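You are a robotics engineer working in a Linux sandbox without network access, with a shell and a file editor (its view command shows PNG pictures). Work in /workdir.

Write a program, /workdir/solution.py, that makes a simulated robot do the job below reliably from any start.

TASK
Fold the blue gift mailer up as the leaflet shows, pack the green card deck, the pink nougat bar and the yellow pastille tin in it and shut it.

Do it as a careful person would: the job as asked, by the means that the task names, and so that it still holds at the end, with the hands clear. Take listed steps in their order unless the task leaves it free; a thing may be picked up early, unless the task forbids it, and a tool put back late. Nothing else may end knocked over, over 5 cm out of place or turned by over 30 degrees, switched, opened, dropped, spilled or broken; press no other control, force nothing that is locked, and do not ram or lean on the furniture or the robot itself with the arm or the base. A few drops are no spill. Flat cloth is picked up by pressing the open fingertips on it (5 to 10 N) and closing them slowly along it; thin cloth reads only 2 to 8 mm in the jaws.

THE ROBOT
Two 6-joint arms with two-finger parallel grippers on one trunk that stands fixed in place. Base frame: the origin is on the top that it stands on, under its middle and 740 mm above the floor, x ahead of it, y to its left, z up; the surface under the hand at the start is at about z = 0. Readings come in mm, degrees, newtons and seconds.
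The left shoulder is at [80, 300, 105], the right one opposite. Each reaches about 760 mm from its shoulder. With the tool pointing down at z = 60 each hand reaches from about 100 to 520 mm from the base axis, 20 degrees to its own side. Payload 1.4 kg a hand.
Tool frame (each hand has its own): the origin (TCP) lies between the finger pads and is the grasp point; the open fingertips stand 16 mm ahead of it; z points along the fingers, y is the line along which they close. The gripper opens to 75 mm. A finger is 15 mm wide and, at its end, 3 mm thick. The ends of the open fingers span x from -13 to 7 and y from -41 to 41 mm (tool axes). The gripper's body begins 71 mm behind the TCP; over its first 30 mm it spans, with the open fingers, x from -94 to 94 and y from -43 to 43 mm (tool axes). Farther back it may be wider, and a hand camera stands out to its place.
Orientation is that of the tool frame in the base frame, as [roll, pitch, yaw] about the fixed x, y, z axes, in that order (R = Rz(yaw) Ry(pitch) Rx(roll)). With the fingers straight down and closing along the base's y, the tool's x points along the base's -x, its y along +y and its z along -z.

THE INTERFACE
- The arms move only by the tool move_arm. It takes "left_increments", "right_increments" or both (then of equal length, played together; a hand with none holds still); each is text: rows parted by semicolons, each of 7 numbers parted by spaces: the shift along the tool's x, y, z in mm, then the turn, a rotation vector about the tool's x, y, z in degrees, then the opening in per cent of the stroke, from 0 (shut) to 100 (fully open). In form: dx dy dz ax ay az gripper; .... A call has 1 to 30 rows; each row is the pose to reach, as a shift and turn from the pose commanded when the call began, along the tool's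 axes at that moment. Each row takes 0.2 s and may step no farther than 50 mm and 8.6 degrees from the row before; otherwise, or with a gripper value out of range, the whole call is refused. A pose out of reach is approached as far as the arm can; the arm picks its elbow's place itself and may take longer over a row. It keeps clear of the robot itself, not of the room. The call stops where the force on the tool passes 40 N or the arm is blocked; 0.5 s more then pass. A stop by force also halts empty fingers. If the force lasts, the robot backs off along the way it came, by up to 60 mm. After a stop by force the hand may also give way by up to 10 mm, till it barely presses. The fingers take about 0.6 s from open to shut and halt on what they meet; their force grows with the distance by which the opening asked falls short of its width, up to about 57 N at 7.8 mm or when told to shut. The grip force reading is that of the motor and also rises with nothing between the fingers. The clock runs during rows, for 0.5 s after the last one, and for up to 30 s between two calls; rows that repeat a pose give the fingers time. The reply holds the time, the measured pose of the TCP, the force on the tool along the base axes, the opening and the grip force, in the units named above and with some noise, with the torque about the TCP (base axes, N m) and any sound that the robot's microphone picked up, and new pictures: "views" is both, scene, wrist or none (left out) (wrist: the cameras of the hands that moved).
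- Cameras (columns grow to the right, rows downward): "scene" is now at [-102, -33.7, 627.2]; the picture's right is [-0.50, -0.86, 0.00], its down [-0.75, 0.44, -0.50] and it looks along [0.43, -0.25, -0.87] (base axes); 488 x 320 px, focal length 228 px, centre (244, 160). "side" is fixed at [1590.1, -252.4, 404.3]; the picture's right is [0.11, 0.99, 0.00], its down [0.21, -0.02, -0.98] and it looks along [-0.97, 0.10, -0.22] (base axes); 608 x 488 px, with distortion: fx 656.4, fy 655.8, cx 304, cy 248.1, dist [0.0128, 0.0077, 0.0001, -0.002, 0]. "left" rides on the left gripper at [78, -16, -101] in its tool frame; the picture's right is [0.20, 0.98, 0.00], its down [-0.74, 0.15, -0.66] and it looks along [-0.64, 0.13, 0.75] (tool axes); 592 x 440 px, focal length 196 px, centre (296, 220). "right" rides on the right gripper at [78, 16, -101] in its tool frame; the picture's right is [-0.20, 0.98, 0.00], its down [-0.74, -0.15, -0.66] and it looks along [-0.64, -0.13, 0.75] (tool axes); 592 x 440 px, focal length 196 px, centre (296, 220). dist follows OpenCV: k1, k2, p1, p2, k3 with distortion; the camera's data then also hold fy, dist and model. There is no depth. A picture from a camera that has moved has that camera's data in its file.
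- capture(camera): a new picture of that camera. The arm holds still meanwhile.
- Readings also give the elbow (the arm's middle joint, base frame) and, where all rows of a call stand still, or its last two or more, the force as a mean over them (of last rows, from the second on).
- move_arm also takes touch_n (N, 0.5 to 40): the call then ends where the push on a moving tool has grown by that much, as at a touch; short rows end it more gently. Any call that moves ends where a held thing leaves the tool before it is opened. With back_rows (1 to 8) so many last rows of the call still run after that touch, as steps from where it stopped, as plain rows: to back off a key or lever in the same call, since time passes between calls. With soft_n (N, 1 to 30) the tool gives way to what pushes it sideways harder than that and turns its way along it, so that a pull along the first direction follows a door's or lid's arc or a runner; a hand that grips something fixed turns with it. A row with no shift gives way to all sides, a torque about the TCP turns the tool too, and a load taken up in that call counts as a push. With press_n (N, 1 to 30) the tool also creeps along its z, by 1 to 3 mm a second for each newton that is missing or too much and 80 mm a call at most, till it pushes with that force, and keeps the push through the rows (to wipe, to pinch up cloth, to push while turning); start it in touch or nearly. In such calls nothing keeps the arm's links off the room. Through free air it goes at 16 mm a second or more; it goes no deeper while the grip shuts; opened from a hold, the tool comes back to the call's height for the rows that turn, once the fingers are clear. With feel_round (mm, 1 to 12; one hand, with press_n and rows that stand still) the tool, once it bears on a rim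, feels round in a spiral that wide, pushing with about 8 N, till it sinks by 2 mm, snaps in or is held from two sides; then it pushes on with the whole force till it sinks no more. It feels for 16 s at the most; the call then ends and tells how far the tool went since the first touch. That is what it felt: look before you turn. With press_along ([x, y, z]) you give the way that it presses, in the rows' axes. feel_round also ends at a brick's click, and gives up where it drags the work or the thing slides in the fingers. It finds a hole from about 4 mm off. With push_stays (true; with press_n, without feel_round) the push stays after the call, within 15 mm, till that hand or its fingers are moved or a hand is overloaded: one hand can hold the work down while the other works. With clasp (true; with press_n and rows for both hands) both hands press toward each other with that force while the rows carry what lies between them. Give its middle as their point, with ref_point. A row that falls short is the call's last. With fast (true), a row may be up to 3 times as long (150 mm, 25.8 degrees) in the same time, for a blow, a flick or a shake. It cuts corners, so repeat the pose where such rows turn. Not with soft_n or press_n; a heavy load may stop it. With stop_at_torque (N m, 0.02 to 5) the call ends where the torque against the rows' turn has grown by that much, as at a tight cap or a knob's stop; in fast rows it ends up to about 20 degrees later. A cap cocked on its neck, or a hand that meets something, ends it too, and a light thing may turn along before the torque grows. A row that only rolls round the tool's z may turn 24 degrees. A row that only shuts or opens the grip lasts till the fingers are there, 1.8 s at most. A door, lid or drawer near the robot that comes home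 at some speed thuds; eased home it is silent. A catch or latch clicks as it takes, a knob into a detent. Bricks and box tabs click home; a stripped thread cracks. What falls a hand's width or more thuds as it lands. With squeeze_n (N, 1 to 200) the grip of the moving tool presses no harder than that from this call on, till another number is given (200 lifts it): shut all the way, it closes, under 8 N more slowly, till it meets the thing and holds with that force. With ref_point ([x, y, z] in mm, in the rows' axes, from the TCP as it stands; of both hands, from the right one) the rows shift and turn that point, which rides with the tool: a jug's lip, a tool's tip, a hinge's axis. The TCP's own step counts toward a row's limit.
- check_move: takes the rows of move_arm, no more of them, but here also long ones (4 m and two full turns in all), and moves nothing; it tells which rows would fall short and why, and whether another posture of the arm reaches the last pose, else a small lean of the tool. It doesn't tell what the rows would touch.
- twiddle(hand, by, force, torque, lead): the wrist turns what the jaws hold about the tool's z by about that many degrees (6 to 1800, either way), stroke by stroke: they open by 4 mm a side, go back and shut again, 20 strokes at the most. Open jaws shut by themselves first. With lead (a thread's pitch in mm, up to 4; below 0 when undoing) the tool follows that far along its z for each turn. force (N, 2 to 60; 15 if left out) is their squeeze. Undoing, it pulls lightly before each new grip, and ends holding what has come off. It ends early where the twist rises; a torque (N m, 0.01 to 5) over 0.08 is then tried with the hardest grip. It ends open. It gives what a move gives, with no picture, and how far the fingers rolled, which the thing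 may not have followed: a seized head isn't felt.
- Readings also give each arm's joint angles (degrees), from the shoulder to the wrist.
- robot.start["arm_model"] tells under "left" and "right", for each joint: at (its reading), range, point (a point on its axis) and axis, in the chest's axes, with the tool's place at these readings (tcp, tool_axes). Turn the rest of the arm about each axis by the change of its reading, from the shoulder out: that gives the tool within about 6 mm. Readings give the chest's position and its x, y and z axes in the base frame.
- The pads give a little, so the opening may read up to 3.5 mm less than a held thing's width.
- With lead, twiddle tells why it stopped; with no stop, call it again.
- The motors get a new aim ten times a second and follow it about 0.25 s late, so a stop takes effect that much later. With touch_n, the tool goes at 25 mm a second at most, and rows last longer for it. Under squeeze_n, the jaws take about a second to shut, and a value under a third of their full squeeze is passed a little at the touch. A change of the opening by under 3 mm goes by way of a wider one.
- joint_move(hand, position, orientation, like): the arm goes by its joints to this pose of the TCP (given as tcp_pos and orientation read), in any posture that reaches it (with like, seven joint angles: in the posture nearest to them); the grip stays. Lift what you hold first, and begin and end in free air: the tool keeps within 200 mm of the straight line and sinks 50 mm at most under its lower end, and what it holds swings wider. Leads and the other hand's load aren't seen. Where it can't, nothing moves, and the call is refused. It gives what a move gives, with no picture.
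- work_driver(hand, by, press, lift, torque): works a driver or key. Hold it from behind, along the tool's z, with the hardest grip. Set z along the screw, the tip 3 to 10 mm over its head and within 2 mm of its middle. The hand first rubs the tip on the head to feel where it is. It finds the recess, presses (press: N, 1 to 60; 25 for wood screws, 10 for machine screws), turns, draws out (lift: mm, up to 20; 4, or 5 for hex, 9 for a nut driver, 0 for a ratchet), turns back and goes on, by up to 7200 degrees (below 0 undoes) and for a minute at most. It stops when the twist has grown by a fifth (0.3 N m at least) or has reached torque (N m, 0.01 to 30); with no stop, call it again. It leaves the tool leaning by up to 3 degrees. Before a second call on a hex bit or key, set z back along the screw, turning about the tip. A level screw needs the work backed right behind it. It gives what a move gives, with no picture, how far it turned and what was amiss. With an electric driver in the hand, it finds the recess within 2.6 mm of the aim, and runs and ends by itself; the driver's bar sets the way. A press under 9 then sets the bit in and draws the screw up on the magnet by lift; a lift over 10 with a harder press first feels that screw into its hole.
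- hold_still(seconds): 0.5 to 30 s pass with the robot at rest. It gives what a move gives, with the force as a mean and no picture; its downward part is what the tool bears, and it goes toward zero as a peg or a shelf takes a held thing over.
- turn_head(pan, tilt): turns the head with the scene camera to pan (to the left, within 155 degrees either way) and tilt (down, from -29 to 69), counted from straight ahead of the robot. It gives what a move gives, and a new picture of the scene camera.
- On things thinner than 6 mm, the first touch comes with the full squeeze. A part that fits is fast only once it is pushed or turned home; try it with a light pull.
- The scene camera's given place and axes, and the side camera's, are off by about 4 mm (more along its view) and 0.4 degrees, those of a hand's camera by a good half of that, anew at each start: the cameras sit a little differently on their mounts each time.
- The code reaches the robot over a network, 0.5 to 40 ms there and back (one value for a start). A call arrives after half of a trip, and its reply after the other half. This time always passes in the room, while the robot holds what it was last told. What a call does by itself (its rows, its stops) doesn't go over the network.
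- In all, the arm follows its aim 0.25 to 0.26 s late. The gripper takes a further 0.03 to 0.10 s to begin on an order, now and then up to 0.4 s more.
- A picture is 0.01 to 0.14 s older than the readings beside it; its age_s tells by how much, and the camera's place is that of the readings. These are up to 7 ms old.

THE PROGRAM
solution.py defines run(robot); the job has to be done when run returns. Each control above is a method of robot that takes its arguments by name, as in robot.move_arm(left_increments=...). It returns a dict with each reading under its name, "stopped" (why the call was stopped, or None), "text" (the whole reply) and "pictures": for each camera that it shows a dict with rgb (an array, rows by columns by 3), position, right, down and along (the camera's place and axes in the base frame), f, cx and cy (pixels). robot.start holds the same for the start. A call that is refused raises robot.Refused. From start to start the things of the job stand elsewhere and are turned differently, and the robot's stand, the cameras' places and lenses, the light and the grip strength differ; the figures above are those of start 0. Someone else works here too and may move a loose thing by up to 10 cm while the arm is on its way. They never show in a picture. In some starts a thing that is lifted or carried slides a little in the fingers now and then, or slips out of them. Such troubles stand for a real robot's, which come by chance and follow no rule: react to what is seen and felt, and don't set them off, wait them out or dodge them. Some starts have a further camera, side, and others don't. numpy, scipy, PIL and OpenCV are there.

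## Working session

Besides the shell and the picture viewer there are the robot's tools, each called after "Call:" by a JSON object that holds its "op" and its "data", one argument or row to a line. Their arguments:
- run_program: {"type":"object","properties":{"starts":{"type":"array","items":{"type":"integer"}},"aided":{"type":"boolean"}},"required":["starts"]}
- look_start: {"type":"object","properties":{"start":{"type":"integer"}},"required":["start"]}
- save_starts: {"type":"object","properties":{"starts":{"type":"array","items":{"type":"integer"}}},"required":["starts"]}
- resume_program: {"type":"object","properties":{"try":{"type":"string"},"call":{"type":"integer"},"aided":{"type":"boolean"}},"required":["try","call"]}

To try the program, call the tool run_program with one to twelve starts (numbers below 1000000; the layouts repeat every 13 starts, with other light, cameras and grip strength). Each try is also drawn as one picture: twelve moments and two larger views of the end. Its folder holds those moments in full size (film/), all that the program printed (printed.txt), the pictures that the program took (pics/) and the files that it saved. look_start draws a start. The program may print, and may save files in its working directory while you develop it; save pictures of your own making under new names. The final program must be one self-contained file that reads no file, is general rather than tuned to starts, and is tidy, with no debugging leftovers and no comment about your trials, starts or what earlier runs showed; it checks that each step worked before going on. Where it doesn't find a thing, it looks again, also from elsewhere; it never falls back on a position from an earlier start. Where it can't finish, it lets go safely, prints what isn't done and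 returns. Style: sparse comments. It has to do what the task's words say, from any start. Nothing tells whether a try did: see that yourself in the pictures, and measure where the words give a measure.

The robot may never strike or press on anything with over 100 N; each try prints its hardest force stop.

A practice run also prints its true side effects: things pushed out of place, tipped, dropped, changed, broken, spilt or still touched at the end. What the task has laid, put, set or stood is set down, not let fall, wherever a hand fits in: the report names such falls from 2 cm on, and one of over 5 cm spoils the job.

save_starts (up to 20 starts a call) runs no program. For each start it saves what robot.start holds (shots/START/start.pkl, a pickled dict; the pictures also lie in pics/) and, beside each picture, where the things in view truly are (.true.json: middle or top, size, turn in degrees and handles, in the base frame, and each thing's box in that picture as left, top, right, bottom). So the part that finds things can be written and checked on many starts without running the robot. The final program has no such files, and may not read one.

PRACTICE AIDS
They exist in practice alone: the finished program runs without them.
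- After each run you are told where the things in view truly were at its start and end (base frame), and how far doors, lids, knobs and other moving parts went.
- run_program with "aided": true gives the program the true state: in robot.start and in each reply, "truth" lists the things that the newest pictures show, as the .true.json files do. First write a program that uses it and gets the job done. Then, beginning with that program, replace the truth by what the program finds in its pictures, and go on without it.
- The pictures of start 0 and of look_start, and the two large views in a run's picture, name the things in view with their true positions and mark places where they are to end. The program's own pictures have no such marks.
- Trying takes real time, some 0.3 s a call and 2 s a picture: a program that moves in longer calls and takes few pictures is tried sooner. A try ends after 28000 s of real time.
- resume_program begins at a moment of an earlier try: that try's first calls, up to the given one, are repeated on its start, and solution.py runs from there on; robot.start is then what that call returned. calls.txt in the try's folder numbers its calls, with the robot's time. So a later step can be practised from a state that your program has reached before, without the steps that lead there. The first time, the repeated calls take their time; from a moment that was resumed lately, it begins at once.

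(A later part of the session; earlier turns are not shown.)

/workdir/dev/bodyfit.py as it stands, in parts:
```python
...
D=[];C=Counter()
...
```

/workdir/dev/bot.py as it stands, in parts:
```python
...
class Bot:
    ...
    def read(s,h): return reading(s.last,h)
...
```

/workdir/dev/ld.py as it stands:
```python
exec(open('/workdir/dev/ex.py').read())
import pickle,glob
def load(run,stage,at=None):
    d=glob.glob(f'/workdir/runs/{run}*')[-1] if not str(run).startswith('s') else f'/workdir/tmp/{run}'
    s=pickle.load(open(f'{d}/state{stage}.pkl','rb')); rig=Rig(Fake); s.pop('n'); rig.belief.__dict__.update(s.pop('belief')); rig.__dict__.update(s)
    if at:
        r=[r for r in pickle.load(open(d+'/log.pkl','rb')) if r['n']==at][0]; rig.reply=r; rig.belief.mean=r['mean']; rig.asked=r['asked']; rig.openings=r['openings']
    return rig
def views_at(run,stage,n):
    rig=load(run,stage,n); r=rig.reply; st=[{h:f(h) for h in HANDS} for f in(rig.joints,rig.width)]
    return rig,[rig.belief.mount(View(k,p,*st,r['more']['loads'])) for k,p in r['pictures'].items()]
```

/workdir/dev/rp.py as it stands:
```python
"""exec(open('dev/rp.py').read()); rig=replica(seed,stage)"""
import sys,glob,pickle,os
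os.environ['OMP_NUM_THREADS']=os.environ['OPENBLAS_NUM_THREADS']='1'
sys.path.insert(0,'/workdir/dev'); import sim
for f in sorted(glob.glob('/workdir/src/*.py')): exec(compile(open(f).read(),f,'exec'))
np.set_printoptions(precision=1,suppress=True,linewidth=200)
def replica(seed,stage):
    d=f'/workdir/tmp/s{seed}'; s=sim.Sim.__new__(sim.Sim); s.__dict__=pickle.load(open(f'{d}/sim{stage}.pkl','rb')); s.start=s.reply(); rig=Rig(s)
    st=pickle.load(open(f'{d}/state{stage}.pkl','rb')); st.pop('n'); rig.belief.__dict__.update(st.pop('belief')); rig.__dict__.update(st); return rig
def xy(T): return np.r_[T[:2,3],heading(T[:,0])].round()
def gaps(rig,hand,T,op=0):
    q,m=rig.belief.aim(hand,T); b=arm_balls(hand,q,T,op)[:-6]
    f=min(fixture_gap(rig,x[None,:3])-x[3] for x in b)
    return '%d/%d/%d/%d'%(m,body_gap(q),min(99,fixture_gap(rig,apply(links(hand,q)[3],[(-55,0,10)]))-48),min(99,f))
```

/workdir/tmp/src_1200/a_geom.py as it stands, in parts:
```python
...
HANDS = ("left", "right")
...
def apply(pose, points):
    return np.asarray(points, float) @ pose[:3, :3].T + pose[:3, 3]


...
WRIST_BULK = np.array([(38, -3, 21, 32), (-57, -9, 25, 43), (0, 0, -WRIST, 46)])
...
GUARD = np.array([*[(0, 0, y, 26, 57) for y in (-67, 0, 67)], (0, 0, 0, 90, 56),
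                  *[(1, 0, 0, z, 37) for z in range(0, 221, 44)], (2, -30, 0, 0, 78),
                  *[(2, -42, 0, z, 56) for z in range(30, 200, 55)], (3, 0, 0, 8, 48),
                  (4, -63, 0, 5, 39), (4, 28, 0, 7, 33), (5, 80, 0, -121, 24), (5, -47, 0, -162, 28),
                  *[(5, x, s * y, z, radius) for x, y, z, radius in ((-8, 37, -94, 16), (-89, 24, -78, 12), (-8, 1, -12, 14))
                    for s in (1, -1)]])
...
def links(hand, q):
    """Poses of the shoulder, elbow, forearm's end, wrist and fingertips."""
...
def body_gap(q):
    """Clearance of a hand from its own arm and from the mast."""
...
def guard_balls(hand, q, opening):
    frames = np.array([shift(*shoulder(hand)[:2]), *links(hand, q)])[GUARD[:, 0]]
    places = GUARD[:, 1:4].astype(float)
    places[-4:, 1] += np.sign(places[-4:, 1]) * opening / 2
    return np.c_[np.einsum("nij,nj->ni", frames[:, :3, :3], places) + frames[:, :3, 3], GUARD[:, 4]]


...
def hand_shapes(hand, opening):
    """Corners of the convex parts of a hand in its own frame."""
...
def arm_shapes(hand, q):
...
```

```bash
cd /workdir && cat dev/bodyfit.py | head -30; cat > tmp/q1.py <<'E'
exec(open('/workdir/dev/rp.py').read())
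for q in ([93,-21,147,55,93,-78],[104,-22,150,53,105,-70],[97,-17,144,57,90,-72],[91,-17,136,65,89,-64],[105,-20,145,54,87,-67],[90,-21,137,64,88,-56],[118,-20,146,54,100,-55],[98,-20,135,67,90,-59],[66,-19,138,66,89,-42]):
    c=links('right',np.array(q,float))
    print(q,'cam',apply(c[4],(85,17,-127)).round(),'rail',apply(c[4],[(-90,0,-80)]).round(),'wrist',apply(c[3],WRIST_BULK[:,:3]).round().tolist(), 'elbow',c[1][:3,3].round())
E
python tmp/q1.py; ls runs/083_start54/film runs/083_start54/pics | head -40 | tr '\n' ' '
```

```text
exec(open('/workdir/dev/ld.py').read())
import re
from collections import Counter
D=[];C=Counter()
for f in sorted(glob.glob('/workdir/runs/082*/probe.pkl')):
    for h,op,qs,t in pickle.load(open(f,'rb')):
        m=re.search(r'rows? (\d+)[^:]*: the arm would ([^;]*);',t); C[m[2] if m else t[:60]]+=1
        if m and 'other' in m[2]: qs=qs[:int(m[1])-1]; m=None
        k=int(m[1])-1 if m else len(qs)
        if k>1: D.append((h,op,(qs[k]+qs[k-1])/2 if m else qs[-1],bool(m),m[2] if m else '',f[-14:-10]))
        else: C['early']+=1
def parts(hand,q):
    chain=links(hand,q)
    balls, sizes = np.vstack([apply(chain[4], BULK[:, :3]), apply(chain[3], 48 * X)]), np.r_[BULK[:, 3], 54]
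    foot = shoulder(hand) * [1, 1, 0.1]
    bars = [(chain[0][:3, 3], chain[1][:3, 3], 36), (foot, shoulder(hand), 54), (foot - 100 * Y, foot + 100 * Y, 47), *MAST]
    g=np.array([(to_segment(balls, a, b) - sizes - radius) for a, b, radius in bars])
    return np.unravel_index(g.argmin(),g.shape) if g.min()<=body_gap(hand,q)+1e-6 else (9,9)
if __name__=='__main__':
    print(C.most_common(8)); G={}
    for h,op,q,hit,why,f in D:
        if hit: G.setdefault(tuple(map(int,parts(h,q))),[]).append(body_gap(h,q))
    for k,v in sorted(G.items()): print(k,len(v),np.percentile(v,[0,10,50,90,100]))
[93, -21, 147, 55, 93, -78] cam [ 180. -180.  134.] rail [[  13. -137.   77.]] wrist [[57.0, -181.0, 162.0], [58.0, -86.0, 156.0], [52.0, -141.0, 256.0]] elbow [  64. -375.  352.]
[104, -22, 150, 53, 105, -70] cam [ 161. -183.  150.] rail [[   7. -145.   62.]] wrist [[36.0, -191.0, 152.0], [19.0, -98.0, 146.0], [23.0, -153.0, 246.0]] elbow [  79. -377.  350.]
[97, -17, 144, 57, 90, -72] cam [ 164. -177.  133.] rail [[  -4. -130.   81.]] wrist [[47.0, -171.0, 166.0], [42.0, -76.0, 155.0], [39.0, -127.0, 258.0]] elbow [  67. -357.  358.]
[91, -17, 136, 65, 89, -64] cam [ 167. -193.  165.] rail [[  14. -107.  115.]] wrist [[61.0, -158.0, 199.0], [65.0, -64.0, 189.0], [57.0, -114.0, 291.0]] elbow [  61. -357.  358.]
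[105, -20, 145, 54, 87, -67] cam [ 140. -174.  126.] rail [[ -33. -133.   88.]] wrist [[30.0, -175.0, 166.0], [11.0, -82.0, 164.0], [17.0, -141.0, 262.0]] elbow [  78. -368.  353.]
[90, -21, 137, 64, 88, -56] cam [ 156. -215.  165.] rail [[  19. -103.  123.]] wrist [[63.0, -166.0, 203.0], [69.0, -71.0, 199.0], [60.0, -128.0, 298.0]] elbow [  60. -375.  352.]
[118, -20, 146, 54, 100, -55] cam [ 118. -185.  146.] rail [[ -45. -142.   77.]] wrist [[4.0, -188.0, 163.0], [-35.0, -101.0, 159.0], [-17.0, -156.0, 258.0]] elbow [  93. -362.  353.]
[98, -20, 135, 67, 90, -59] cam [ 149. -195.  178.] rail [[  -5. -113.  127.]] wrist [[44.0, -165.0, 210.0], [37.0, -70.0, 203.0], [35.0, -125.0, 304.0]] elbow [  70. -370.  353.]
[66, -19, 138, 66, 89, -42] cam [ 151. -276.  168.] rail [[ 110. -109.  110.]] wrist [[116.0, -181.0, 197.0], [160.0, -98.0, 185.0], [132.0, -138.0, 288.0]] elbow [  33. -360.  355.]
runs/083_start54/film: 00_0s.png 01_11s.png 02_26s.png 03_43s.png 04_53s.png 05_109s.png 06_134s.png 07_158s.png 08_183s.png 09_259s.png 10_328s.png 11_369s.png  runs/083_start54/pics: 000_left.json 000_left.png 000_right.json 000_right.png 000_scene.json 000_scene.png 000_side.json 000_side.png 004_scene.json 004_scene.png 005_scene.json 005_scene.png 006_scene.json 006_scene.png 007_scene.json 007_scene.png 009_left.json 009_left.png 010_scene.json 010_scene.png 013_left.json 013_left.png 014_scene.json 014_scene.png 016_left.json 
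```

```bash
cd /workdir && cat > tmp/q2.py <<'E'
__name__='x'; exec(open('/workdir/dev/bodyfit.py').read())
import glob
H=np.array([[93,-21,147,55,93,-78],[97,-17,144,57,90,-72],[91,-17,136,65,89,-64],[105,-20,145,54,87,-67],[90,-21,137,64,88,-56],[118,-20,146,54,100,-55]])
Q=np.array([d[2] for d in D])
for q in H:
    i=np.argsort(norm((Q-q)*[1,1,1,.7,.7,.4],axis=1))[:3]
    print(q); [print('    ',D[k][0],D[k][1],D[k][2].round(),D[k][3],round(body_gap(D[k][2]))) for k in i]
for d in ['081_start41','081_start42','081_start49','083_start53','083_start58','083_start63']:
    L=pickle.load(open(f'/workdir/runs/{d}/log.pkl','rb')); last=np.zeros(6)
    for r in L:
        q=np.delete(r['left_joint angles'],2)
        if q[0]>80 and abs(q-last).max()>5 and q[1]<-5: print(d,r['n'],q.round(),r['left_opening'],any('out of reach' in k for k in r),round(body_gap(q))); last=q
E
python tmp/q2.py | head -80
```

```text
[ 93 -21 147  55  93 -78]
     right 0 [ 84. -27. 149.  56.  88. -62.] False 9
     left 0 [ 92. -33. 146.  71. 103. -83.] False 2
     left 75 [ 93. -35. 156.  40. 105. -70.] False 20
[ 97 -17 144  57  90 -72]
     right 0 [ 84. -27. 149.  56.  88. -62.] False 9
     right 34 [107. -16. 131.  58. 101. -79.] True -6
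     left 0 [ 94.  -8. 130.  55.  83. -56.] False -9
[ 91 -17 136  65  89 -64]
     left 0 [ 94.  -8. 130.  55.  83. -56.] False -9
     right 0 [ 96. -18. 127.  46.  92. -75.] True -7
     right 0 [ 84. -27. 149.  56.  88. -62.] False 9
[105 -20 145  54  87 -67]
     right 34 [107. -16. 131.  58. 101. -79.] True -6
     right 0 [ 96. -18. 127.  46.  92. -75.] True -7
     right 0 [ 84. -27. 149.  56.  88. -62.] False 9
[ 90 -21 137  64  88 -56]
     right 0 [ 84. -27. 149.  56.  88. -62.] False 9
     left 0 [ 94.  -8. 130.  55.  83. -56.] False -9
     right 0 [ 96. -18. 127.  46.  92. -75.] True -7
[118 -20 146  54 100 -55]
     left 0 [121. -28. 129.  53. 105. -42.] False 22
     right 0 [110. -17. 138.  74. 104. -29.] True -6
     right 34 [107. -16. 131.  58. 101. -79.] True -6
083_start53 88 [ 95. -16. 138.  64.  90. -72.] 43.6 False 28
083_start53 90 [ 93. -14. 141.  59.  90. -73.] 43.6 False 30
083_start53 92 [ 93. -21. 147.  55.  93. -78.] 43.6 True 21
083_start53 98 [ 93. -25. 138.  68.  93. -77.] 58.6 False 32
083_start53 131 [ 95. -14. 136.  65.  90. -70.] 43.6 False 33
083_start53 133 [ 94. -12. 139.  60.  90. -72.] 43.6 False 32
083_start53 136 [104. -22. 150.  53. 105. -70.] 43.5 False 15
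083_start53 139 [102. -21. 145.  59. 103. -76.] 43.8 False 26
083_start53 142 [ 91. -22. 133.  73. 101. -86.] 43.6 False 57
083_start58 67 [111. -17. 138.  61.  90. -62.] 43.9 False 15
083_start58 69 [110. -16. 142.  56.  90. -63.] 43.9 False 15
083_start58 72 [111. -22. 146.  54.  92. -64.] 43.9 True 26
083_start58 74 [118. -20. 146.  54. 100. -55.] 43.9 True 25
083_start58 78 [121. -23. 138.  67. 101. -52.] 58.9 False 32
083_start58 96 [110. -19. 138.  63.  90. -64.] 43.7 False 20
083_start58 98 [109. -17. 142.  57.  90. -65.] 43.7 False 18
083_start58 102 [117. -22. 147.  53. 100. -58.] 43.7 True 22
083_start58 147 [ 95. -17. 136.  62.  90. -68.] 43.7 False 37
083_start58 149 [ 94. -15. 141.  57.  90. -69.] 43.7 False 36
083_start58 152 [104. -25. 148.  55. 102. -70.] 43.9 False 24
083_start58 156 [ 91. -25. 134.  72. 100. -82.] 43.7 False 58
083_start63 15 [ 94.  -6. 120.  81. 105.  82.] 75.1 False 32
083_start63 222 [ 82. -25. 139.  40.  99. -13.] 2.6 False 16
083_start63 232 [ 82. -26. 130.  52.  99. -12.] 33.6 False 29
```

View /workdir/runs/083_start54/film/07_158s.png

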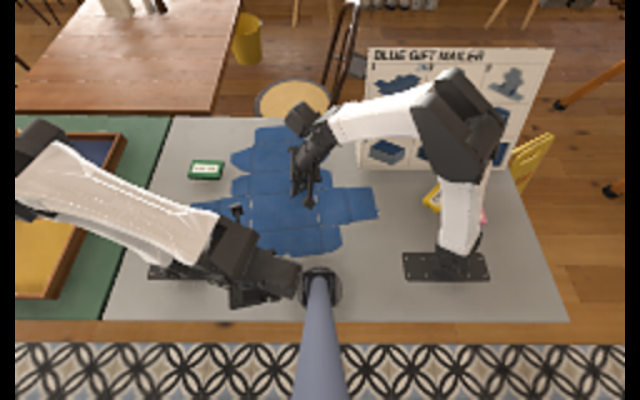

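```bash
cd /workdir && for s in 52 57; do echo == $s; awk '/> brace_walls/{f=1} f{print} /RETRY/{if(f)exit}' runs/083_start$s/out.txt | cut -c1-175 | head -48; done
```

```text
== 52
 > brace_walls left call 212 t488
  m 213 t490 r d[-1  0  1] F[-2 -1  2] o2.7 | 213 19 2 -47 0 F90
  m 214 t497 l d[ 0  1 -1] F[ 0  0 -1] o57.7 | 213 19 2 -47 0
  m 215 t499 l d[0 0 0] F[-2  0  1] o57.7 | 213 19 2 -47 0
  fit 217 lr 0.66 box [216.2  13.7 -46.2] err [ 3.2 -5.3  0.8] z2 t0 F 94/90 B 55/61 lfe 92/93 lbe 87/86 rfe 100/96 rbe 91/88 rw 7/1 ro 26/26
  fit 218 lrs 0.78 box [217.1  11.9 -45.6] err [ 4.1 -7.1  1.4] z2 t0 F 93/90 B 55/61 lfe 92/93 lbe 87/86 rfe 100/96 rbe 91/88 rw 12/1 ro 26/26
  fit 218 lrs 0.78 box [217.3  11.7 -45.6] err [ 4.3 -7.3  1.4] z2 t0 F 93/90 B 55/61 lfe 92/93 lbe 86/86 rfe 100/96 rbe 92/88 rw 14/1 ro 26/26
  fit 218 lrs 0.78 box [217.1  12.1 -45.6] err [ 4.1 -6.9  1.4] z2 t0 F 93/90 B 55/61 lfe 92/93 lbe 86/86 rfe 100/96 rbe 92/88 rw 15/1 ro 26/26
  m 219 t507 l d[11  5 17] F[1 4 7] o58.1 | 213 19 2 -47 0 B93 lbe111 lw-3
  m 220 t508 l d[16  1 28] F[-2  3 13] o57.7 | 213 18 2 -47 0 lbe110
  m 221 t508 l d[17  1 29] F[ 0  6 14] o57.7 | 213 18 2 -47 0 lfe96 lbe111
  m 222 t510 r d[-1  0 -1] F[ 0 -1 -1] o33.5 | 213 18 2 -47 0
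  fit 225 lrs 0.89 box [218.6  13.8 -46.4] err [ 5.6 -4.2  0.6] z2 t0 F 91/90 B 92/93 lfe 92/96 lbe 87/111 rfe 100/96 rbe 91/88 rw 11/1 ro 27/26
> roll_side right call 225 t510
 m 226 t516 r d[0 0 0] F[-4  1  0] o0.0 | 213 18 2 -47 0
 m 227 t517 l d[16 -1 30] F[ 2  4 14] o57.7 | 213 17 2 -47 0
 m 228 t518 r d[ 0 -2 -1] F[ 2 -1 -1] o0.0 | 213 17 2 -47 0
 m 229 t519 r d[ 1 -1 -3] F[ 2  0 -1] o0.0 | 213 17 2 -47 0 ro32
 m 230 t520 r d[ 0 -1 -2] F[ 2  0 -1] o0.0 | 213 17 2 -47 0 ro38 rt2 ri2
 m 231 t521 l d[15 -1 30] F[ 2  4 14] o57.7 | 213 17 2 -46 0 lbe109
 m 232 t522 r d[ 0  0 -1] F[-3  1 -1] o0.0 | 212 17 2 -46 0 ro46
 m 233 t524 r d[ 1  0 -1] F[ 0 -1 -1] o21.1 | 212 17 2 -46 0 ro56 rt4
 m 234 t524 r d[ 4 -2 -4] F[ 0 -2  0] o46.4 | 212 16 3 -47 1 lfe100 lbe110 ro63
 m 235 t525 r d[ 5 -3 -6] F[ 2 -3  0] o70.6 | 211 15 10 -48 5 lfe112 lbe123 lo5 ro73 rt-8 ri-10
 m 236 t526 r d[ 6 -4 -8] F[ 6 -5 -2] o70.6 | 211 14 15 -48 9 lfe121 lbe131 lo9 ro79 rt-13 ri-20
 m 237 t528 r d[10 -4 -4] F[ 11 -14   2] o70.6 | 211 15 25 -47 15 F93 lfe134 lbe134 ro88 rt-46 ri-12
 !! 238 stopp stopped in row 3 (left hand): the force on the tool passed its limit at 47 N (the readings are from after the stop); the commanded pose is now the measured one
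 m 238 t529 r d[15 -2  8] F[-1  1  0] o70.6 | 205 23 28 -46 17 F87 B74 L-1 lfe123 lbe90 ro86 rt-27 ri-7
RETRY ['fold_side:1994', 'roll_side:1924'] a move ended early: stopped in row 3 (left hand): the force on the tool passed its limit at 47 N (the readings are from after the st
== 57
 > brace_walls left call 209 t478
  m 210 t479 r d[1 1 1] F[-3  0  0] o2.7 | 327 -51 2 -110 0 F89
  m 211 t483 l d[ 1  1 -1] F[-1  0  1] o57.5 | 328 -51 2 -110 1
  fit 213 lr 0.80 box [ 324.7  -51.1 -110. ] err [-3.3 -0.1  0. ] z2 t1 F 91/89 B 56/60 lfe 88/96 lbe 86/86 rfe 96/95 rbe 92/88 rw 9/1 ro 26/26
  m 214 t487 l d[ 4 -7 18] F[1 2 9] o57.5 | 328 -51 2 -110 1 B92 lbe90 lw-2
  m 215 t488 l d[  3 -13  31] F[ 2  2 13] o57.5 | 328 -51 2 -110 1
  m 216 t489 l d[  3 -13  31] F[-1  2 12] o57.5 | 328 -51 2 -110 1
  m 217 t490 l d[  2 -13  31] F[ 0  3 14] o57.2 | 328 -52 2 -110 0
  m 218 t490 l d[  1 -13  32] F[ 1  1 15] o57.2 | 328 -52 2 -110 0
  m 219 t492 r d[1 0 0] F[ 0  0 -2] o33.8 | 328 -52 2 -110 0
  fit 222 lrs 0.91 box [ 325.1  -53.2 -109.9] err [-2.9 -1.2  0.1] z2 t0 F 91/89 B 92/92 lfe 88/98 lbe 87/91 rfe 96/95 rbe 92/88 rw 9/1 ro 26/26
> roll_side right call 222 t492
 m 223 t498 r d[ 1 -1  1] F[1 0 0] o0.0 | 328 -52 2 -110 0 lfe98
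 m 224 t499 r d[-4 -3  2] F[ -2 -13   6] o0.0 | 329 -50 2 -110 0 lfe101 lbe93 ro29
 m 225 t500 r d[-1 -2 -1] F[-1 -1 -2] o0.0 | 329 -50 2 -110 0 ro34 rt3 ri3
 m 226 t501 r d[-2 -1 -1] F[-2  0  0] o0.0 | 329 -50 2 -110 0 ro41
 m 227 t502 r d[-1 -1  0] F[ 1 -2 -1] o0.0 | 329 -50 2 -110 0 ro46
 m 228 t503 r d[-2 -1 -1] F[ 0 -2 -1] o21.3 | 329 -50 2 -110 0 ro55
 m 229 t504 r d[ 0 -2 -2] F[ 1 -4  0] o46.2 | 329 -50 3 -110 1 lfe104 lbe96 ro62
 m 230 t505 l d[  3 -13  33] F[ 2  3 16] o57.2 | 329 -50 3 -110 1 rw3
 !! 231 the r 
 m 231 t506 r d[-1 -2 -3] F[ 0 -8 -1] o71.0 | 329 -50 12 -110 6 F93 lfe120 lbe109 ro73 rt-7 ri-9
 m 232 t507 l d[  3 -12  34] F[ 2  5 16] o57.5 | 329 -50 11 -110 6
 m 233 t508 r d[-1 -2 -4] F[  0 -10   0] o71.0 | 329 -49 18 -110 10 lfe130 lbe115 ro80 rt-13 ri-22
 m 234 t509 r d[ 3 -3  0] F[ -3 -14   4] o71.0 | 333 -49 28 -108 17 B88 L-2 lfe139 lbe88 rbe94 ro90 rt-50 ri-14
 m 235 t510 r d[ 19 -15   4] F[ -2 -16   4] o71.0 | 347 -46 28 -100 17 B80 lfe150 lo17 rbe91 rt-22
 m 236 t511 r d[ 24 -30   3] F[ -3 -18   6] o70.5 | 352 -44 23 -98 14 lfe153 lbe94 lo14 rt-18 ri-12
 m 237 t513 r d[ -7 -11  -8] F[-3 -2  1] o68.3 | 339 -17 9 -115 5 F74 lfe141 lbe103 rfe102 rbe113 ro93 rt-9 ri-10
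 m 238 t515 l d[ 1  0 -2] F[-1  0 -1] o57.5 | 450 142 -180 -102 54 F68 B69 lfe96 rfe96 rbe89 ro40 rt-12 ri-12
> lock_side right call 238 t515
 !! 239 heard thud, thud
 m 239 t522 l d[0 0 0] F[1 0 0] o33.5 | 611 -65 -738 -25 0
 fit 240 l 0.00 box [ 325.1  -53.2 -109.9] err [-285.9   11.8  -84.9] z-738 t0 F 83/68 B 83/69 lfe 88/96 lbe 87/103 lo 0/14 rfe 96/96 rbe 92/89 rw 9/2 ro 90/40 rt 64/-12 ri 11
 fit 241 ls 0.00 box [ 296.6  -78.  -118.4] err [-314.4  -13.   -93.4] z-738 t0 F 83/68 B 83/69 lfe 88/96 lbe 87/103 lo 0/14 rfe 96/96 rbe 92/89 rw 9/2 ro 90/40 rt 64/-12 ri 1
 fit 241 ls 0.00 box [ 322.8   92.8 -143.9] err [-288.2  157.8 -118.9] z-738 t0 F 83/68 B 83/69 lfe 88/96 lbe 87/103 lo 0/14 rfe 96/96 rbe 92/89 rw 9/2 ro 90/40 rt 64/-12 ri 1
 fit 241 ls 0.00 box [ 500.2  197.9 -170.5] err [-110.8  262.9 -145.5] z-738 t0 F 83/68 B 83/69 lfe 88/96 lbe 87/103 lo 0/14 rfe 96/96 rbe 92/89 rw 9/2 ro 90/40 rt 64/-12 ri 1
RETRY ['fold_side:1995', 'lock_side:1963', 'take_front:1527', 'check:1077'] the mailer is not as it should be box [ 325.1  -53.2 -109.9] err [-285.9   11.8  -84.9] z-738 t0 F 
```

```bash
cd /workdir && for s in 081_start42 081_start49 083_start53 083_start64 083_start58 083_start59 083_start63; do echo == $s; awk '/> brace_walls/{f=1} f{print} /RETRY|lock_side/{if(f)exit}' runs/$s/out.txt | grep -v fit | sed 's/.*| //' | awk '{$1="";$2="";$3="";$4="";print}' | tr '\n' ';' | tr -s ' ' | cut -c1-420; echo; done; grep -n -A8 'def over_ears' tmp/src_1030/f_sides.py; grep -n -A8 'def over_ears' runs/081_start42/*.py | head -12
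```

```text
== 081_start42
 215 t487; 0 F89; 0; 0 B92 lbe83; 0; 0 lbe85; 0; 0; 0; 229 t505; 0; 0; 0 ro33; 0 ro39 rt2 ri2; 0 ro46; 0 ro56 rt4; 3 lfe99 lbe89 lo3 ro63; 8 lfe94 lbe101 lo8 ro68 rt-2 ri-3; 8; 8 F76 lbe97; 13 lbe105 lo13 ro71 rt-6 ri-7; 13; 13 lfe88; 13 lfe84; 13 lfe79 lbe99; 7 F73 B64 lbe91 lo4 ro53 rt1 ri1; the left hand slipped off the ears box [258.9 80.6 -92.2] err [ 12.9 -89.4 -0.2] z15 t7 F 90/73 B 92/64 lfe 93/80 lbe 92/91 l

== 081_start49
 210 t474; 0 F89 B60; 0; 0 B92 L-2; 0; 0; 0; 0; 0; 224 t492; 0; 0; 0; 0 ro30; 0 ro37 rt2 ri2; 0 ro45; 0 ro55 rt4 ri3; 0 ro66; 0 lfe97 rw-3 ro76 rt6 ri6; 0 ro84 rt8 ri8; 0 B90 lbe84 ro86 rt6 ri6; 2 lfe101 lo2 ro90 rt20 ri13; 2 rt38; 2 F93 rt52 ri11; 0 lo1 rt64; 0 F78 B81 lfe96 lbe80; 240 t514;

== 083_start53
 269 t635; 0 F89; 0; 0 B92 lbe96 lw-4; 0; 0 lfe95 lw-2; 0; 0; 282 t653; 0 lfe96; 0 F90; 0; 0 ro31; 0 ro38 rt2 ri2; 0 ro46; 0 ro56 rt4 ri3; 1 lfe101 lbe101 lo2 ro64 ri1; 6 lfe112 lbe113 lo6 ro70 rt2; 6 ro83; 6 ro90 rt24 ri12; 5; 5 rt38; 4 lfe110 lbe111 lo4 rt55; 2 lfe106 lbe105 rt65 ri14; 0 F76 B81 lfe93 lbe87 ri11; 298 t675;

== 083_start64
 226 t509; 0 F89; 0; 0 B92 L-1 lbe89 lw-6; 0 lw-4; 0; 0; 0 lw-2; 0; 240 t529; 0; 0 lfe99; 0 lfe102 lbe93; 0 ro34 rt3 ri3; 0 F92 B90; 0 ro41; 0 ro46; 0 ro54; 0 lfe104 ro64 rt5; ; 0 ro75; ; 0 ro86; 0 ro90 rt19 ri12; 0 rt35; 0 rt49; 0 lbe95 rt64 ri11; 0 F80 lfe97 lbe87; 256 t553;

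== 083_start58
 281 t644; 0 F89; 0; 0 B92 lbe94 lw-4; 0; 0; 0 lw-2; 0 lfe97; 0; 294 t659; 0; 0 lfe99; 0; 0 ro31; 0 ro37 rt2 ri2; 0 ro45; 0 ro54 rt4; 1 lfe102 lbe96 ro62 ri4; 6 lfe114 lbe111 lo6 ro70 rt-4 ri-6; 9 lfe122 lbe120 lo9 ro79 rt-13 ri-20; 16 L-1 lfe131 lbe125 lo16 ro90 rt-54 ri-8; 25 F93 L-3 lfe140 lbe130 ri-11; 35 L-8 lfe133 lbe153 lo37 rbe99 rt-52 ri-16; 35; 27 B66 L-1 lfe151 lbe85 lo30 rbe93 rt-26 ri-11; 16 F71 B63 lfe9

== 083_start59
 245 t578; 0 F89; 0; 0; 0 B93 lbe103; 0; 0; 0 lbe101; 0; 259 t600; 0; 0; 0 ro33; 0 ro39 rt2 ri2; 0 ro46; 0 ro56 rt4; 1 lfe96 ro63; 5 lfe113 lbe113 lo5 ro73 rt-8 ri-10; 9 F91 lfe122 lbe120 ro79 rt-13 ri-20; 14 lfe130 lbe128 ro88 rt-44 ri-11; in row 3 (left hand): the force on the tool passed its limit at 45 N (the readings are from after the stop); the commanded pose is now the measured one; 15 F87 B75 L-1 lfe117 lbe8

== 083_start63
 251 t637; 0 F88; 0; 0 B90 lbe93; 0 B92 lw-2; 0; 0; 0; 0 lfe102; 0; 266 t657; 0; 0; 0 ro33; 0 F90; 0 lfe104 ro39 rt2 ri2; 0 ro44; 0 ro54; 0 ro64 rt4 ri4; 0 ro76; 0 rw-2 ro84 rt7 ri6; 0 rfe91 ro90 rt20 ri14; 0 rt34; 0 lbe95 rt49; 0 rt63 ri12; 0 F81 lfe99 lbe89 rbe95; 281 t681;

113:def over_ears(back, tilt, ear=91):
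114-    """The open right hand with a finger across the top of each ear; a tilt lifts the front finger off."""
115-    spot = apply(fold({"back": back, "right back ear": ear})["right back ear"], (111, 124.5, PIVOT))
116-    return turn(-tilt * X, spot) @ tool(spot, 180, 66, 180) @ turn(16 * X) @ shift(-5, SPREAD / 2 + 1.5, 11)
117-
118-
119-def bear_evenly(rig, hand):
120-    """Presses and rolls the bracing hand until its front finger bears as much as the other."""
121-    axis = rig.belief.box[:3, 0]
1782:def over_ears(back, tilt, ear=91):
1783-    """The open right hand with a finger across the top of each ear; a tilt lifts the front finger off."""
1784-    spot = apply(fold({"back": back, "right back ear": ear})["right back ear"], (111, 124.5, PIVOT))
1785-    return turn(-tilt * X, spot) @ tool(spot, 180, 66, 180) @ turn(16 * X) @ shift(-5, SPREAD / 2 + 1.5, 11)
1786-
1787-
1788-def bear_evenly(rig, hand):
1789-    """Presses and rolls the bracing hand until its front finger bears as much as the other."""
1790-    axis = rig.belief.box[:3, 0]
```

```bash
cd /workdir && awk '/> lock_side/{f=1} f{print}' runs/083_start63/out.txt | cut -c1-230 | head -42; echo; awk '/> brace_walls/{f=1} f{print}' runs/083_start60/out.txt | grep -v '^ *m\|!!' | cut -c1-200 | sed -n 2,14p
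```

```text
> lock_side right call 281 t681
 m 282 t689 l d[ 1  0 -1] F[0 1 2] o33.6 | 246 170 2 -99 0 B76 L-1
 m 283 t690 l d[ 2 -1  0] F[2 1 1] o33.6 | 246 170 2 -99 0
 fit 284 l 0.76 box [249.  177.3 -99.1] err [ 3.   7.3 -0.1] z2 t0 F 83/81 B 82/76 lfe 104/99 lbe 92/89 rfe 107/90 rbe 94/95 rw 3/-1 ro 90/90 rt 64/64 ri 11/11
 fit 285 ls 0.95 box [249.8 176.  -99.2] err [ 3.8  6.  -0.2] z2 t0 F 83/81 B 78/76 lfe 104/99 lbe 92/89 rfe 107/90 rbe 94/95 rw 2/-1 ro 90/90 rt 64/64 ri 11/11
 m 286 t694 l d[ 2 -1  1] F[ 0  0 -1] o2.6 | 246 170 2 -99 0 F83
 !! 287 right row 12 (row 12: meet the other arm; short by 4.0 mm and 2.0 degrees) the r 
 m 287 t697 r d[ 2 18 14] F[-1 -3  0] o39.4 | 249 173 2 -98 0 ri82
 !! 288 right row 1 (row 1: meet the other arm; short by 9.0 mm and 3.0 degrees) the r 
 m 288 t698 r d[ 2 17 14] F[-1 -4  1] o39.4 | 249 173 2 -98 0 rfe90 rbe93
 !! 289 right row 1 (row 1: meet the other arm; short by 4.0 mm and 1.0 degrees) the r 
 m 289 t699 r d[ 2 17 14] F[-1  1  3] o39.4 | 249 173 2 -98 0
 !! 290 right row 4 (row 4: meet the other arm; short by 4.0 mm and 1.0 degrees) the r 
 m 290 t700 r d[ 1 15 14] F[-1 -1  1] o39.1 | 249 173 2 -98 0 rbe89 ro89 rt62 ri85
 !! 291 right row 1 (row 1: meet the other arm; short by 4.0 mm and 2.0 degrees) the r 
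 m 291 t701 r d[ 1 15 14] F[-1 -2  3] o39.1 | 249 173 2 -98 0
 !! 292 right row 2 (row 2: meet the other arm; short by 4.0 mm and 1.0 degrees) the r 
 m 292 t702 r d[ 1 15 14] F[-2  0  2] o39.1 | 249 173 2 -98 0
RETRY ['fold_side:1995', 'lock_side:1968'] the right hand fell short of its place box [249.8 176.  -99.2] err [ 0.8  3.  -1.2] z2 t0 F 83/82 B 78/76 lfe 104/99 lbe 92/89 rfe 107/89 rbe 94/89 rw 2/-1 ro 90/89 rt 64/62 ri 11/84
> recover  call 292 t702
 !! 293 the r 
 m 293 t704 r d[ 3  2 -1] F[ 0 -1 -1] o54.2 | 248 172 2 -99 0 B58 ro68 rt43 ri53
 m 294 t705 l d[0 1 0] F[-2 -1  4] o2.6 | 248 172 2 -99 0
 m 295 t708 l d[ 0  0 -1] F[-1  0 -2] o33.6 | 248 172 2 -99 0 F75
 fit 298 slr 0.85 box [250.5 178.8 -98.7] err [2.5 6.8 0.3] z2 t0 F 83/75 B 59/58 lfe 105/99 lbe 92/89 rfe 106/89 rbe 94/88 ro 67/67 rt 45/43 ri 7/53
 m 299 t713 l d[ 0  1 -1] F[ 0 -1 -1] o33.6 | 248 172 2 -99 0 ro66
 m 300 t717 r d[10  5  1] F[1 0 1] o54.2 | 248 172 2 -99 0 T1
 fit 304 slr 0.93 box [250.2 178.1 -98.9] err [2.2 6.1 0.1] z2 t0 F 83/75 B 60/58 lfe 105/99 lbe 92/89 rfe 106/89 rbe 94/88 ro 52/66 rt 45/43 ri 7/53
> raise_side right call 304 t718
 near [250.  98.   0. -89.] 25s ease 18
 > bring right [250.  98.   0. -89.] call 304 t718
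  m 305 t750 r d[-2 -3  1] F[0 1 1] o34.2 | 248 172 2 -99 0 ro51 rt38 ri47
  fit 306 r 0.78 box [251.6 175.8 -99.3] err [ 3.6  3.8 -0.3] z2 t0 F 83/75 B 59/58 lfe 105/99 lbe 92/89 rfe 106/89 rbe 94/88 ro 51/51 rt 43/38 ri 5/47
  fit 307 rs 0.73 box [251.9 174.7 -99. ] err [ 3.9  2.7 -0. ] z2 t0 F 83/75 B 59/58 lfe 105/99 lbe 92/89 rfe 106/89 rbe 94/88 ro 51/51 rt 44/38 ri 6/47
  fit 307 rs 0.73 box [251.3 174.5 -99. ] err [ 3.3  2.5 -0. ] z2 t0 F 83/75 B 59/58 lfe 105/99 lbe 92/89 rfe 106/89 rbe 94/88 ro 51/51 rt 45/38 ri 6/47
  fit 307 rs 0.73 box [251.4 175.5 -99.1] err [ 3.4  3.5 -0.1] z2 t0 F 83/75 B 59/58 lfe 105/99 lbe 92/89 rfe 106/89 rbe 94/88 ro 50/51 rt 44/38 ri 6/47
  m 308 t756 r d[ 0 -2 -1] F[0 0 0] o2.6 | 249 170 2 -99 1 F83 B55 ro40
  m 309 t758 r d[1 2 1] F[0 3 0] o2.6 | 249 96 3 -89 1
  fit 311 sr 0.58 box [251.5 100.5 -90.1] err [ 2.5  4.5 -1.1] z3 t1 F 83/81 B 59/55 lfe 105/99 lbe 92/89 rfe 107/89 rbe 94/88 ro 51/40 rt 44/38 ri 6/47
  fit 311 sr 0.58 box [252.1 100.4 -90.2] err [ 3.1  4.4 -1.2] z3 t1 F 83/81 B 59/55 lfe 105/99 lbe 92/89 rfe 107/89 rbe 94/88 ro 51/40 rt 44/38 ri 6/47
  fit 311 sr 0.58 box [252.1 100.2 -90.2] err [ 3.1  4.2 -1.2] z3 t1 F 83/81 B 59/55 lfe 105/99 lbe 92/89 rfe 108/89 rbe 94/88 ro 52/40 rt 45/38 ri 7/47
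  fit 311 sr 0.58 box [252.1 100.5 -89.9] err [ 3.1  4.5 -0.9] z3 t1 F 83/81 B 59/55 lfe 105/99 lbe 92/89 rfe 108/89 rbe 94/88 ro 52/40 rt 45/38 ri 7/47

  fit 221 lr 0.69 box [189.4  15.7 -46.4] err [-2.6 -0.3  0.6] z2 t0 F 91/89 B 52/59 lfe 84/97 lbe 88/89 rfe 96/94 rbe 92/89 rw 4/1 ro 27/26
  fit 222 lrs 0.77 box [190.   12.9 -45.7] err [-2.  -3.1  1.3] z2 t0 F 92/89 B 52/59 lfe 84/97 lbe 88/89 rfe 96/94 rbe 93/89 rw 10/1 ro 27/26
  fit 222 lrs 0.77 box [190.   12.9 -45.7] err [-2.  -3.1  1.3] z2 t0 F 92/89 B 53/59 lfe 84/97 lbe 88/89 rfe 96/94 rbe 94/89 rw 12/1 ro 27/26
  fit 222 lrs 0.77 box [190.   13.  -45.7] err [-2.  -3.   1.3] z2 t0 F 92/89 B 53/59 lfe 84/97 lbe 88/89 rfe 96/94 rbe 94/89 rw 13/1 ro 26/26
RETRY ['fold_side:1993', 'raise_side:1908', 'brace_walls:1849'] the left hand fell short of its place box [190.   12.9 -45.7] err [-2.  -3.1  1.3] z2 t0 F 92/89 B 52/57 lfe 84/97 lbe 88/86 rfe 96/94 r
> recover  call 223 t504
 fit 229 slr 0.86 box [192.1  16.2 -46.8] err [0.1 0.2 0.2] z2 t0 F 92/76 B 58/57 lfe 84/97 lbe 88/85 rfe 96/94 rbe 93/89 rw 10/1 ro 27/26
 fit 236 slr 0.98 box [193.9  18.5 -46.4] err [1.9 2.5 0.6] z2 t0 F 92/76 B 58/58 lfe 84/97 lbe 88/85 rfe 96/94 rbe 93/89 rw 10/1 ro 24/26
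> raise_side right call 236 t524
 near [ 351. -129.    0. -116.] 45s ease 5
 > bring right [ 351. -129.    0. -116.] call 236 t524
  fit 238 r 1.00 box [191.5  16.  -46.9] err [-0.5 -0.   0.1] z2 t0 F 92/76 B 57/58 lfe 84/97 lbe 88/85 rfe 96/94 rbe 94/89 rw 9/1 ro 27/26
RETRY ['fold_side:1993', 'raise_side:1907', 'bring:1625', 'take_front:1532'] the right hand missed the front wall box [191.5  16.  -46.9] err [-12.5 -26.   -2.9] z2 t0 F 92/55 B 57/57 lfe 84/97 lbe 88
```

```bash
cd /workdir && cat dev/rp.py dev/ld.py | cut -c1-220; cat > tmp/q3.py <<'E'
exec(open('/workdir/dev/rp.py').read())
L=pickle.load(open('/workdir/runs/083_start63/log.pkl','rb'))
for r in L:
    if r['n'] in (287,):
        q={h:np.delete(r[h+'_joint angles'],2) for h in HANDS}
        a=guard_balls('right',q['right'],r['right_opening']); b=guard_balls('left',q['left'],r['left_opening'])
        g=norm(a[:,None,:3]-b[:,:3],axis=2)-a[:,3:]-b[:,3]
        for k in np.argsort(g.ravel())[:6]:
            i,j=np.unravel_index(k,g.shape); print(GUARD[i],GUARD[j],g[i,j].round(),a[i].round(),b[j].round())
        from scipy.spatial import ConvexHull
        def pts(h):
            out=[]
            for n,s in enumerate(hand_shapes(h,r[h+'_opening'])):
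                w=np.random.default_rng(0).dirichlet(np.full(len(s),.08),1500); out.append(apply(links(h,q[h])[4],w@s))
            for s in arm_shapes(h,q[h]):
                w=np.random.default_rng(0).dirichlet(np.full(len(s),.15),1500); out.append(w@s)
            return out
        from scipy.spatial import cKDTree
        A,B=pts('right'),pts('left'); print(np.array([[cKDTree(x).query(y)[0].min() for y in B] for x in A]).round().astype(int))
E
python tmp/q3.py
```

```text
"""exec(open('dev/rp.py').read()); rig=replica(seed,stage)"""
import sys,glob,pickle,os
os.environ['OMP_NUM_THREADS']=os.environ['OPENBLAS_NUM_THREADS']='1'
sys.path.insert(0,'/workdir/dev'); import sim
for f in sorted(glob.glob('/workdir/src/*.py')): exec(compile(open(f).read(),f,'exec'))
np.set_printoptions(precision=1,suppress=True,linewidth=200)
def replica(seed,stage):
    d=f'/workdir/tmp/s{seed}'; s=sim.Sim.__new__(sim.Sim); s.__dict__=pickle.load(open(f'{d}/sim{stage}.pkl','rb')); s.start=s.reply(); rig=Rig(s)
    st=pickle.load(open(f'{d}/state{stage}.pkl','rb')); st.pop('n'); rig.belief.__dict__.update(st.pop('belief')); rig.__dict__.update(st); return rig
def xy(T): return np.r_[T[:2,3],heading(T[:,0])].round()
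def gaps(rig,hand,T,op=0):
    q,m=rig.belief.aim(hand,T); b=arm_balls(hand,q,T,op)[:-6]
    f=min(fixture_gap(rig,x[None,:3])-x[3] for x in b)
    return '%d/%d/%d/%d'%(m,body_gap(q),min(99,fixture_gap(rig,apply(links(hand,q)[3],[(-55,0,10)]))-48),min(99,f))
exec(open('/workdir/dev/ex.py').read())
import pickle,glob
def load(run,stage,at=None):
    d=glob.glob(f'/workdir/runs/{run}*')[-1] if not str(run).startswith('s') else f'/workdir/tmp/{run}'
    s=pickle.load(open(f'{d}/state{stage}.pkl','rb')); rig=Rig(Fake); s.pop('n'); rig.belief.__dict__.update(s.pop('belief')); rig.__dict__.update(s)
    if at:
        r=[r for r in pickle.load(open(d+'/log.pkl','rb')) if r['n']==at][0]; rig.reply=r; rig.belief.mean=r['mean']; rig.asked=r['asked']; rig.openings=r['openings']
    return rig
def views_at(run,stage,n):
    rig=load(run,stage,n); r=rig.reply; st=[{h:f(h) for h in HANDS} for f in(rig.joints,rig.width)]
    return rig,[rig.belief.mount(View(k,p,*st,r['more']['loads'])) for k,p in r['pictures'].items()]
[  5  -8  37 -94  16] [  5 -89  24 -78  12] 18.0 [191. 146. 130.  16.] [201. 179. 160.  12.]
[  4 -63   0   5  39] [  5 -89  24 -78  12] 21.0 [172. 164. 225.  39.] [201. 179. 160.  12.]
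[  4 -63   0   5  39] [   5  -47    0 -162   28] 23.0 [172. 164. 225.  39.] [178. 253. 218.  28.]
[  4 -63   0   5  39] [  5 -89 -24 -78  12] 26.0 [172. 164. 225.  39.] [151. 186. 153.  12.]
[  4 -63   0   5  39] [  4 -63   0   5  39] 26.0 [172. 164. 225.  39.] [237. 244. 243.  39.]
[  5  -8  37 -94  16] [  5 -89 -24 -78  12] 33.0 [191. 146. 130.  16.] [151. 186. 153.  12.]
[[ 65  61  69  69  61 104 193 146 132 335 185 126 153]
 [ 52  39  54  49  42  86 186 129 119 311 162 106 138]
 [116 105 119 109 103 150 248 194 173 359 219 168 193]
 [112  92 114  96  93 138 246 185 166 340 203 156 185]
 [ 49  25  50  27  27  68 183 117 112 284 136  86 128]
 [ 77  42  80  50  40  74 206 132 147 233 103  89 163]
 [ 81  78  69  61  53  98 191 138  86 240 180 118  96]
 [ 84  53  80  52  55  86 212 142 108 258 147 111 122]
 [389 350 388 349 344 365 505 420 405 409 359 360 430]
 [361 323 360 322 318 335 478 393 376 346 302 301 401]
 [163 119 162 119 106 121 263 178 183 216 100 101 208]
 [ 94  52  95  52  47  69 208 125 133 219 103  88 145]
 [469 443 468 442 445 478 603 532 503 573 519 500 516]]
```

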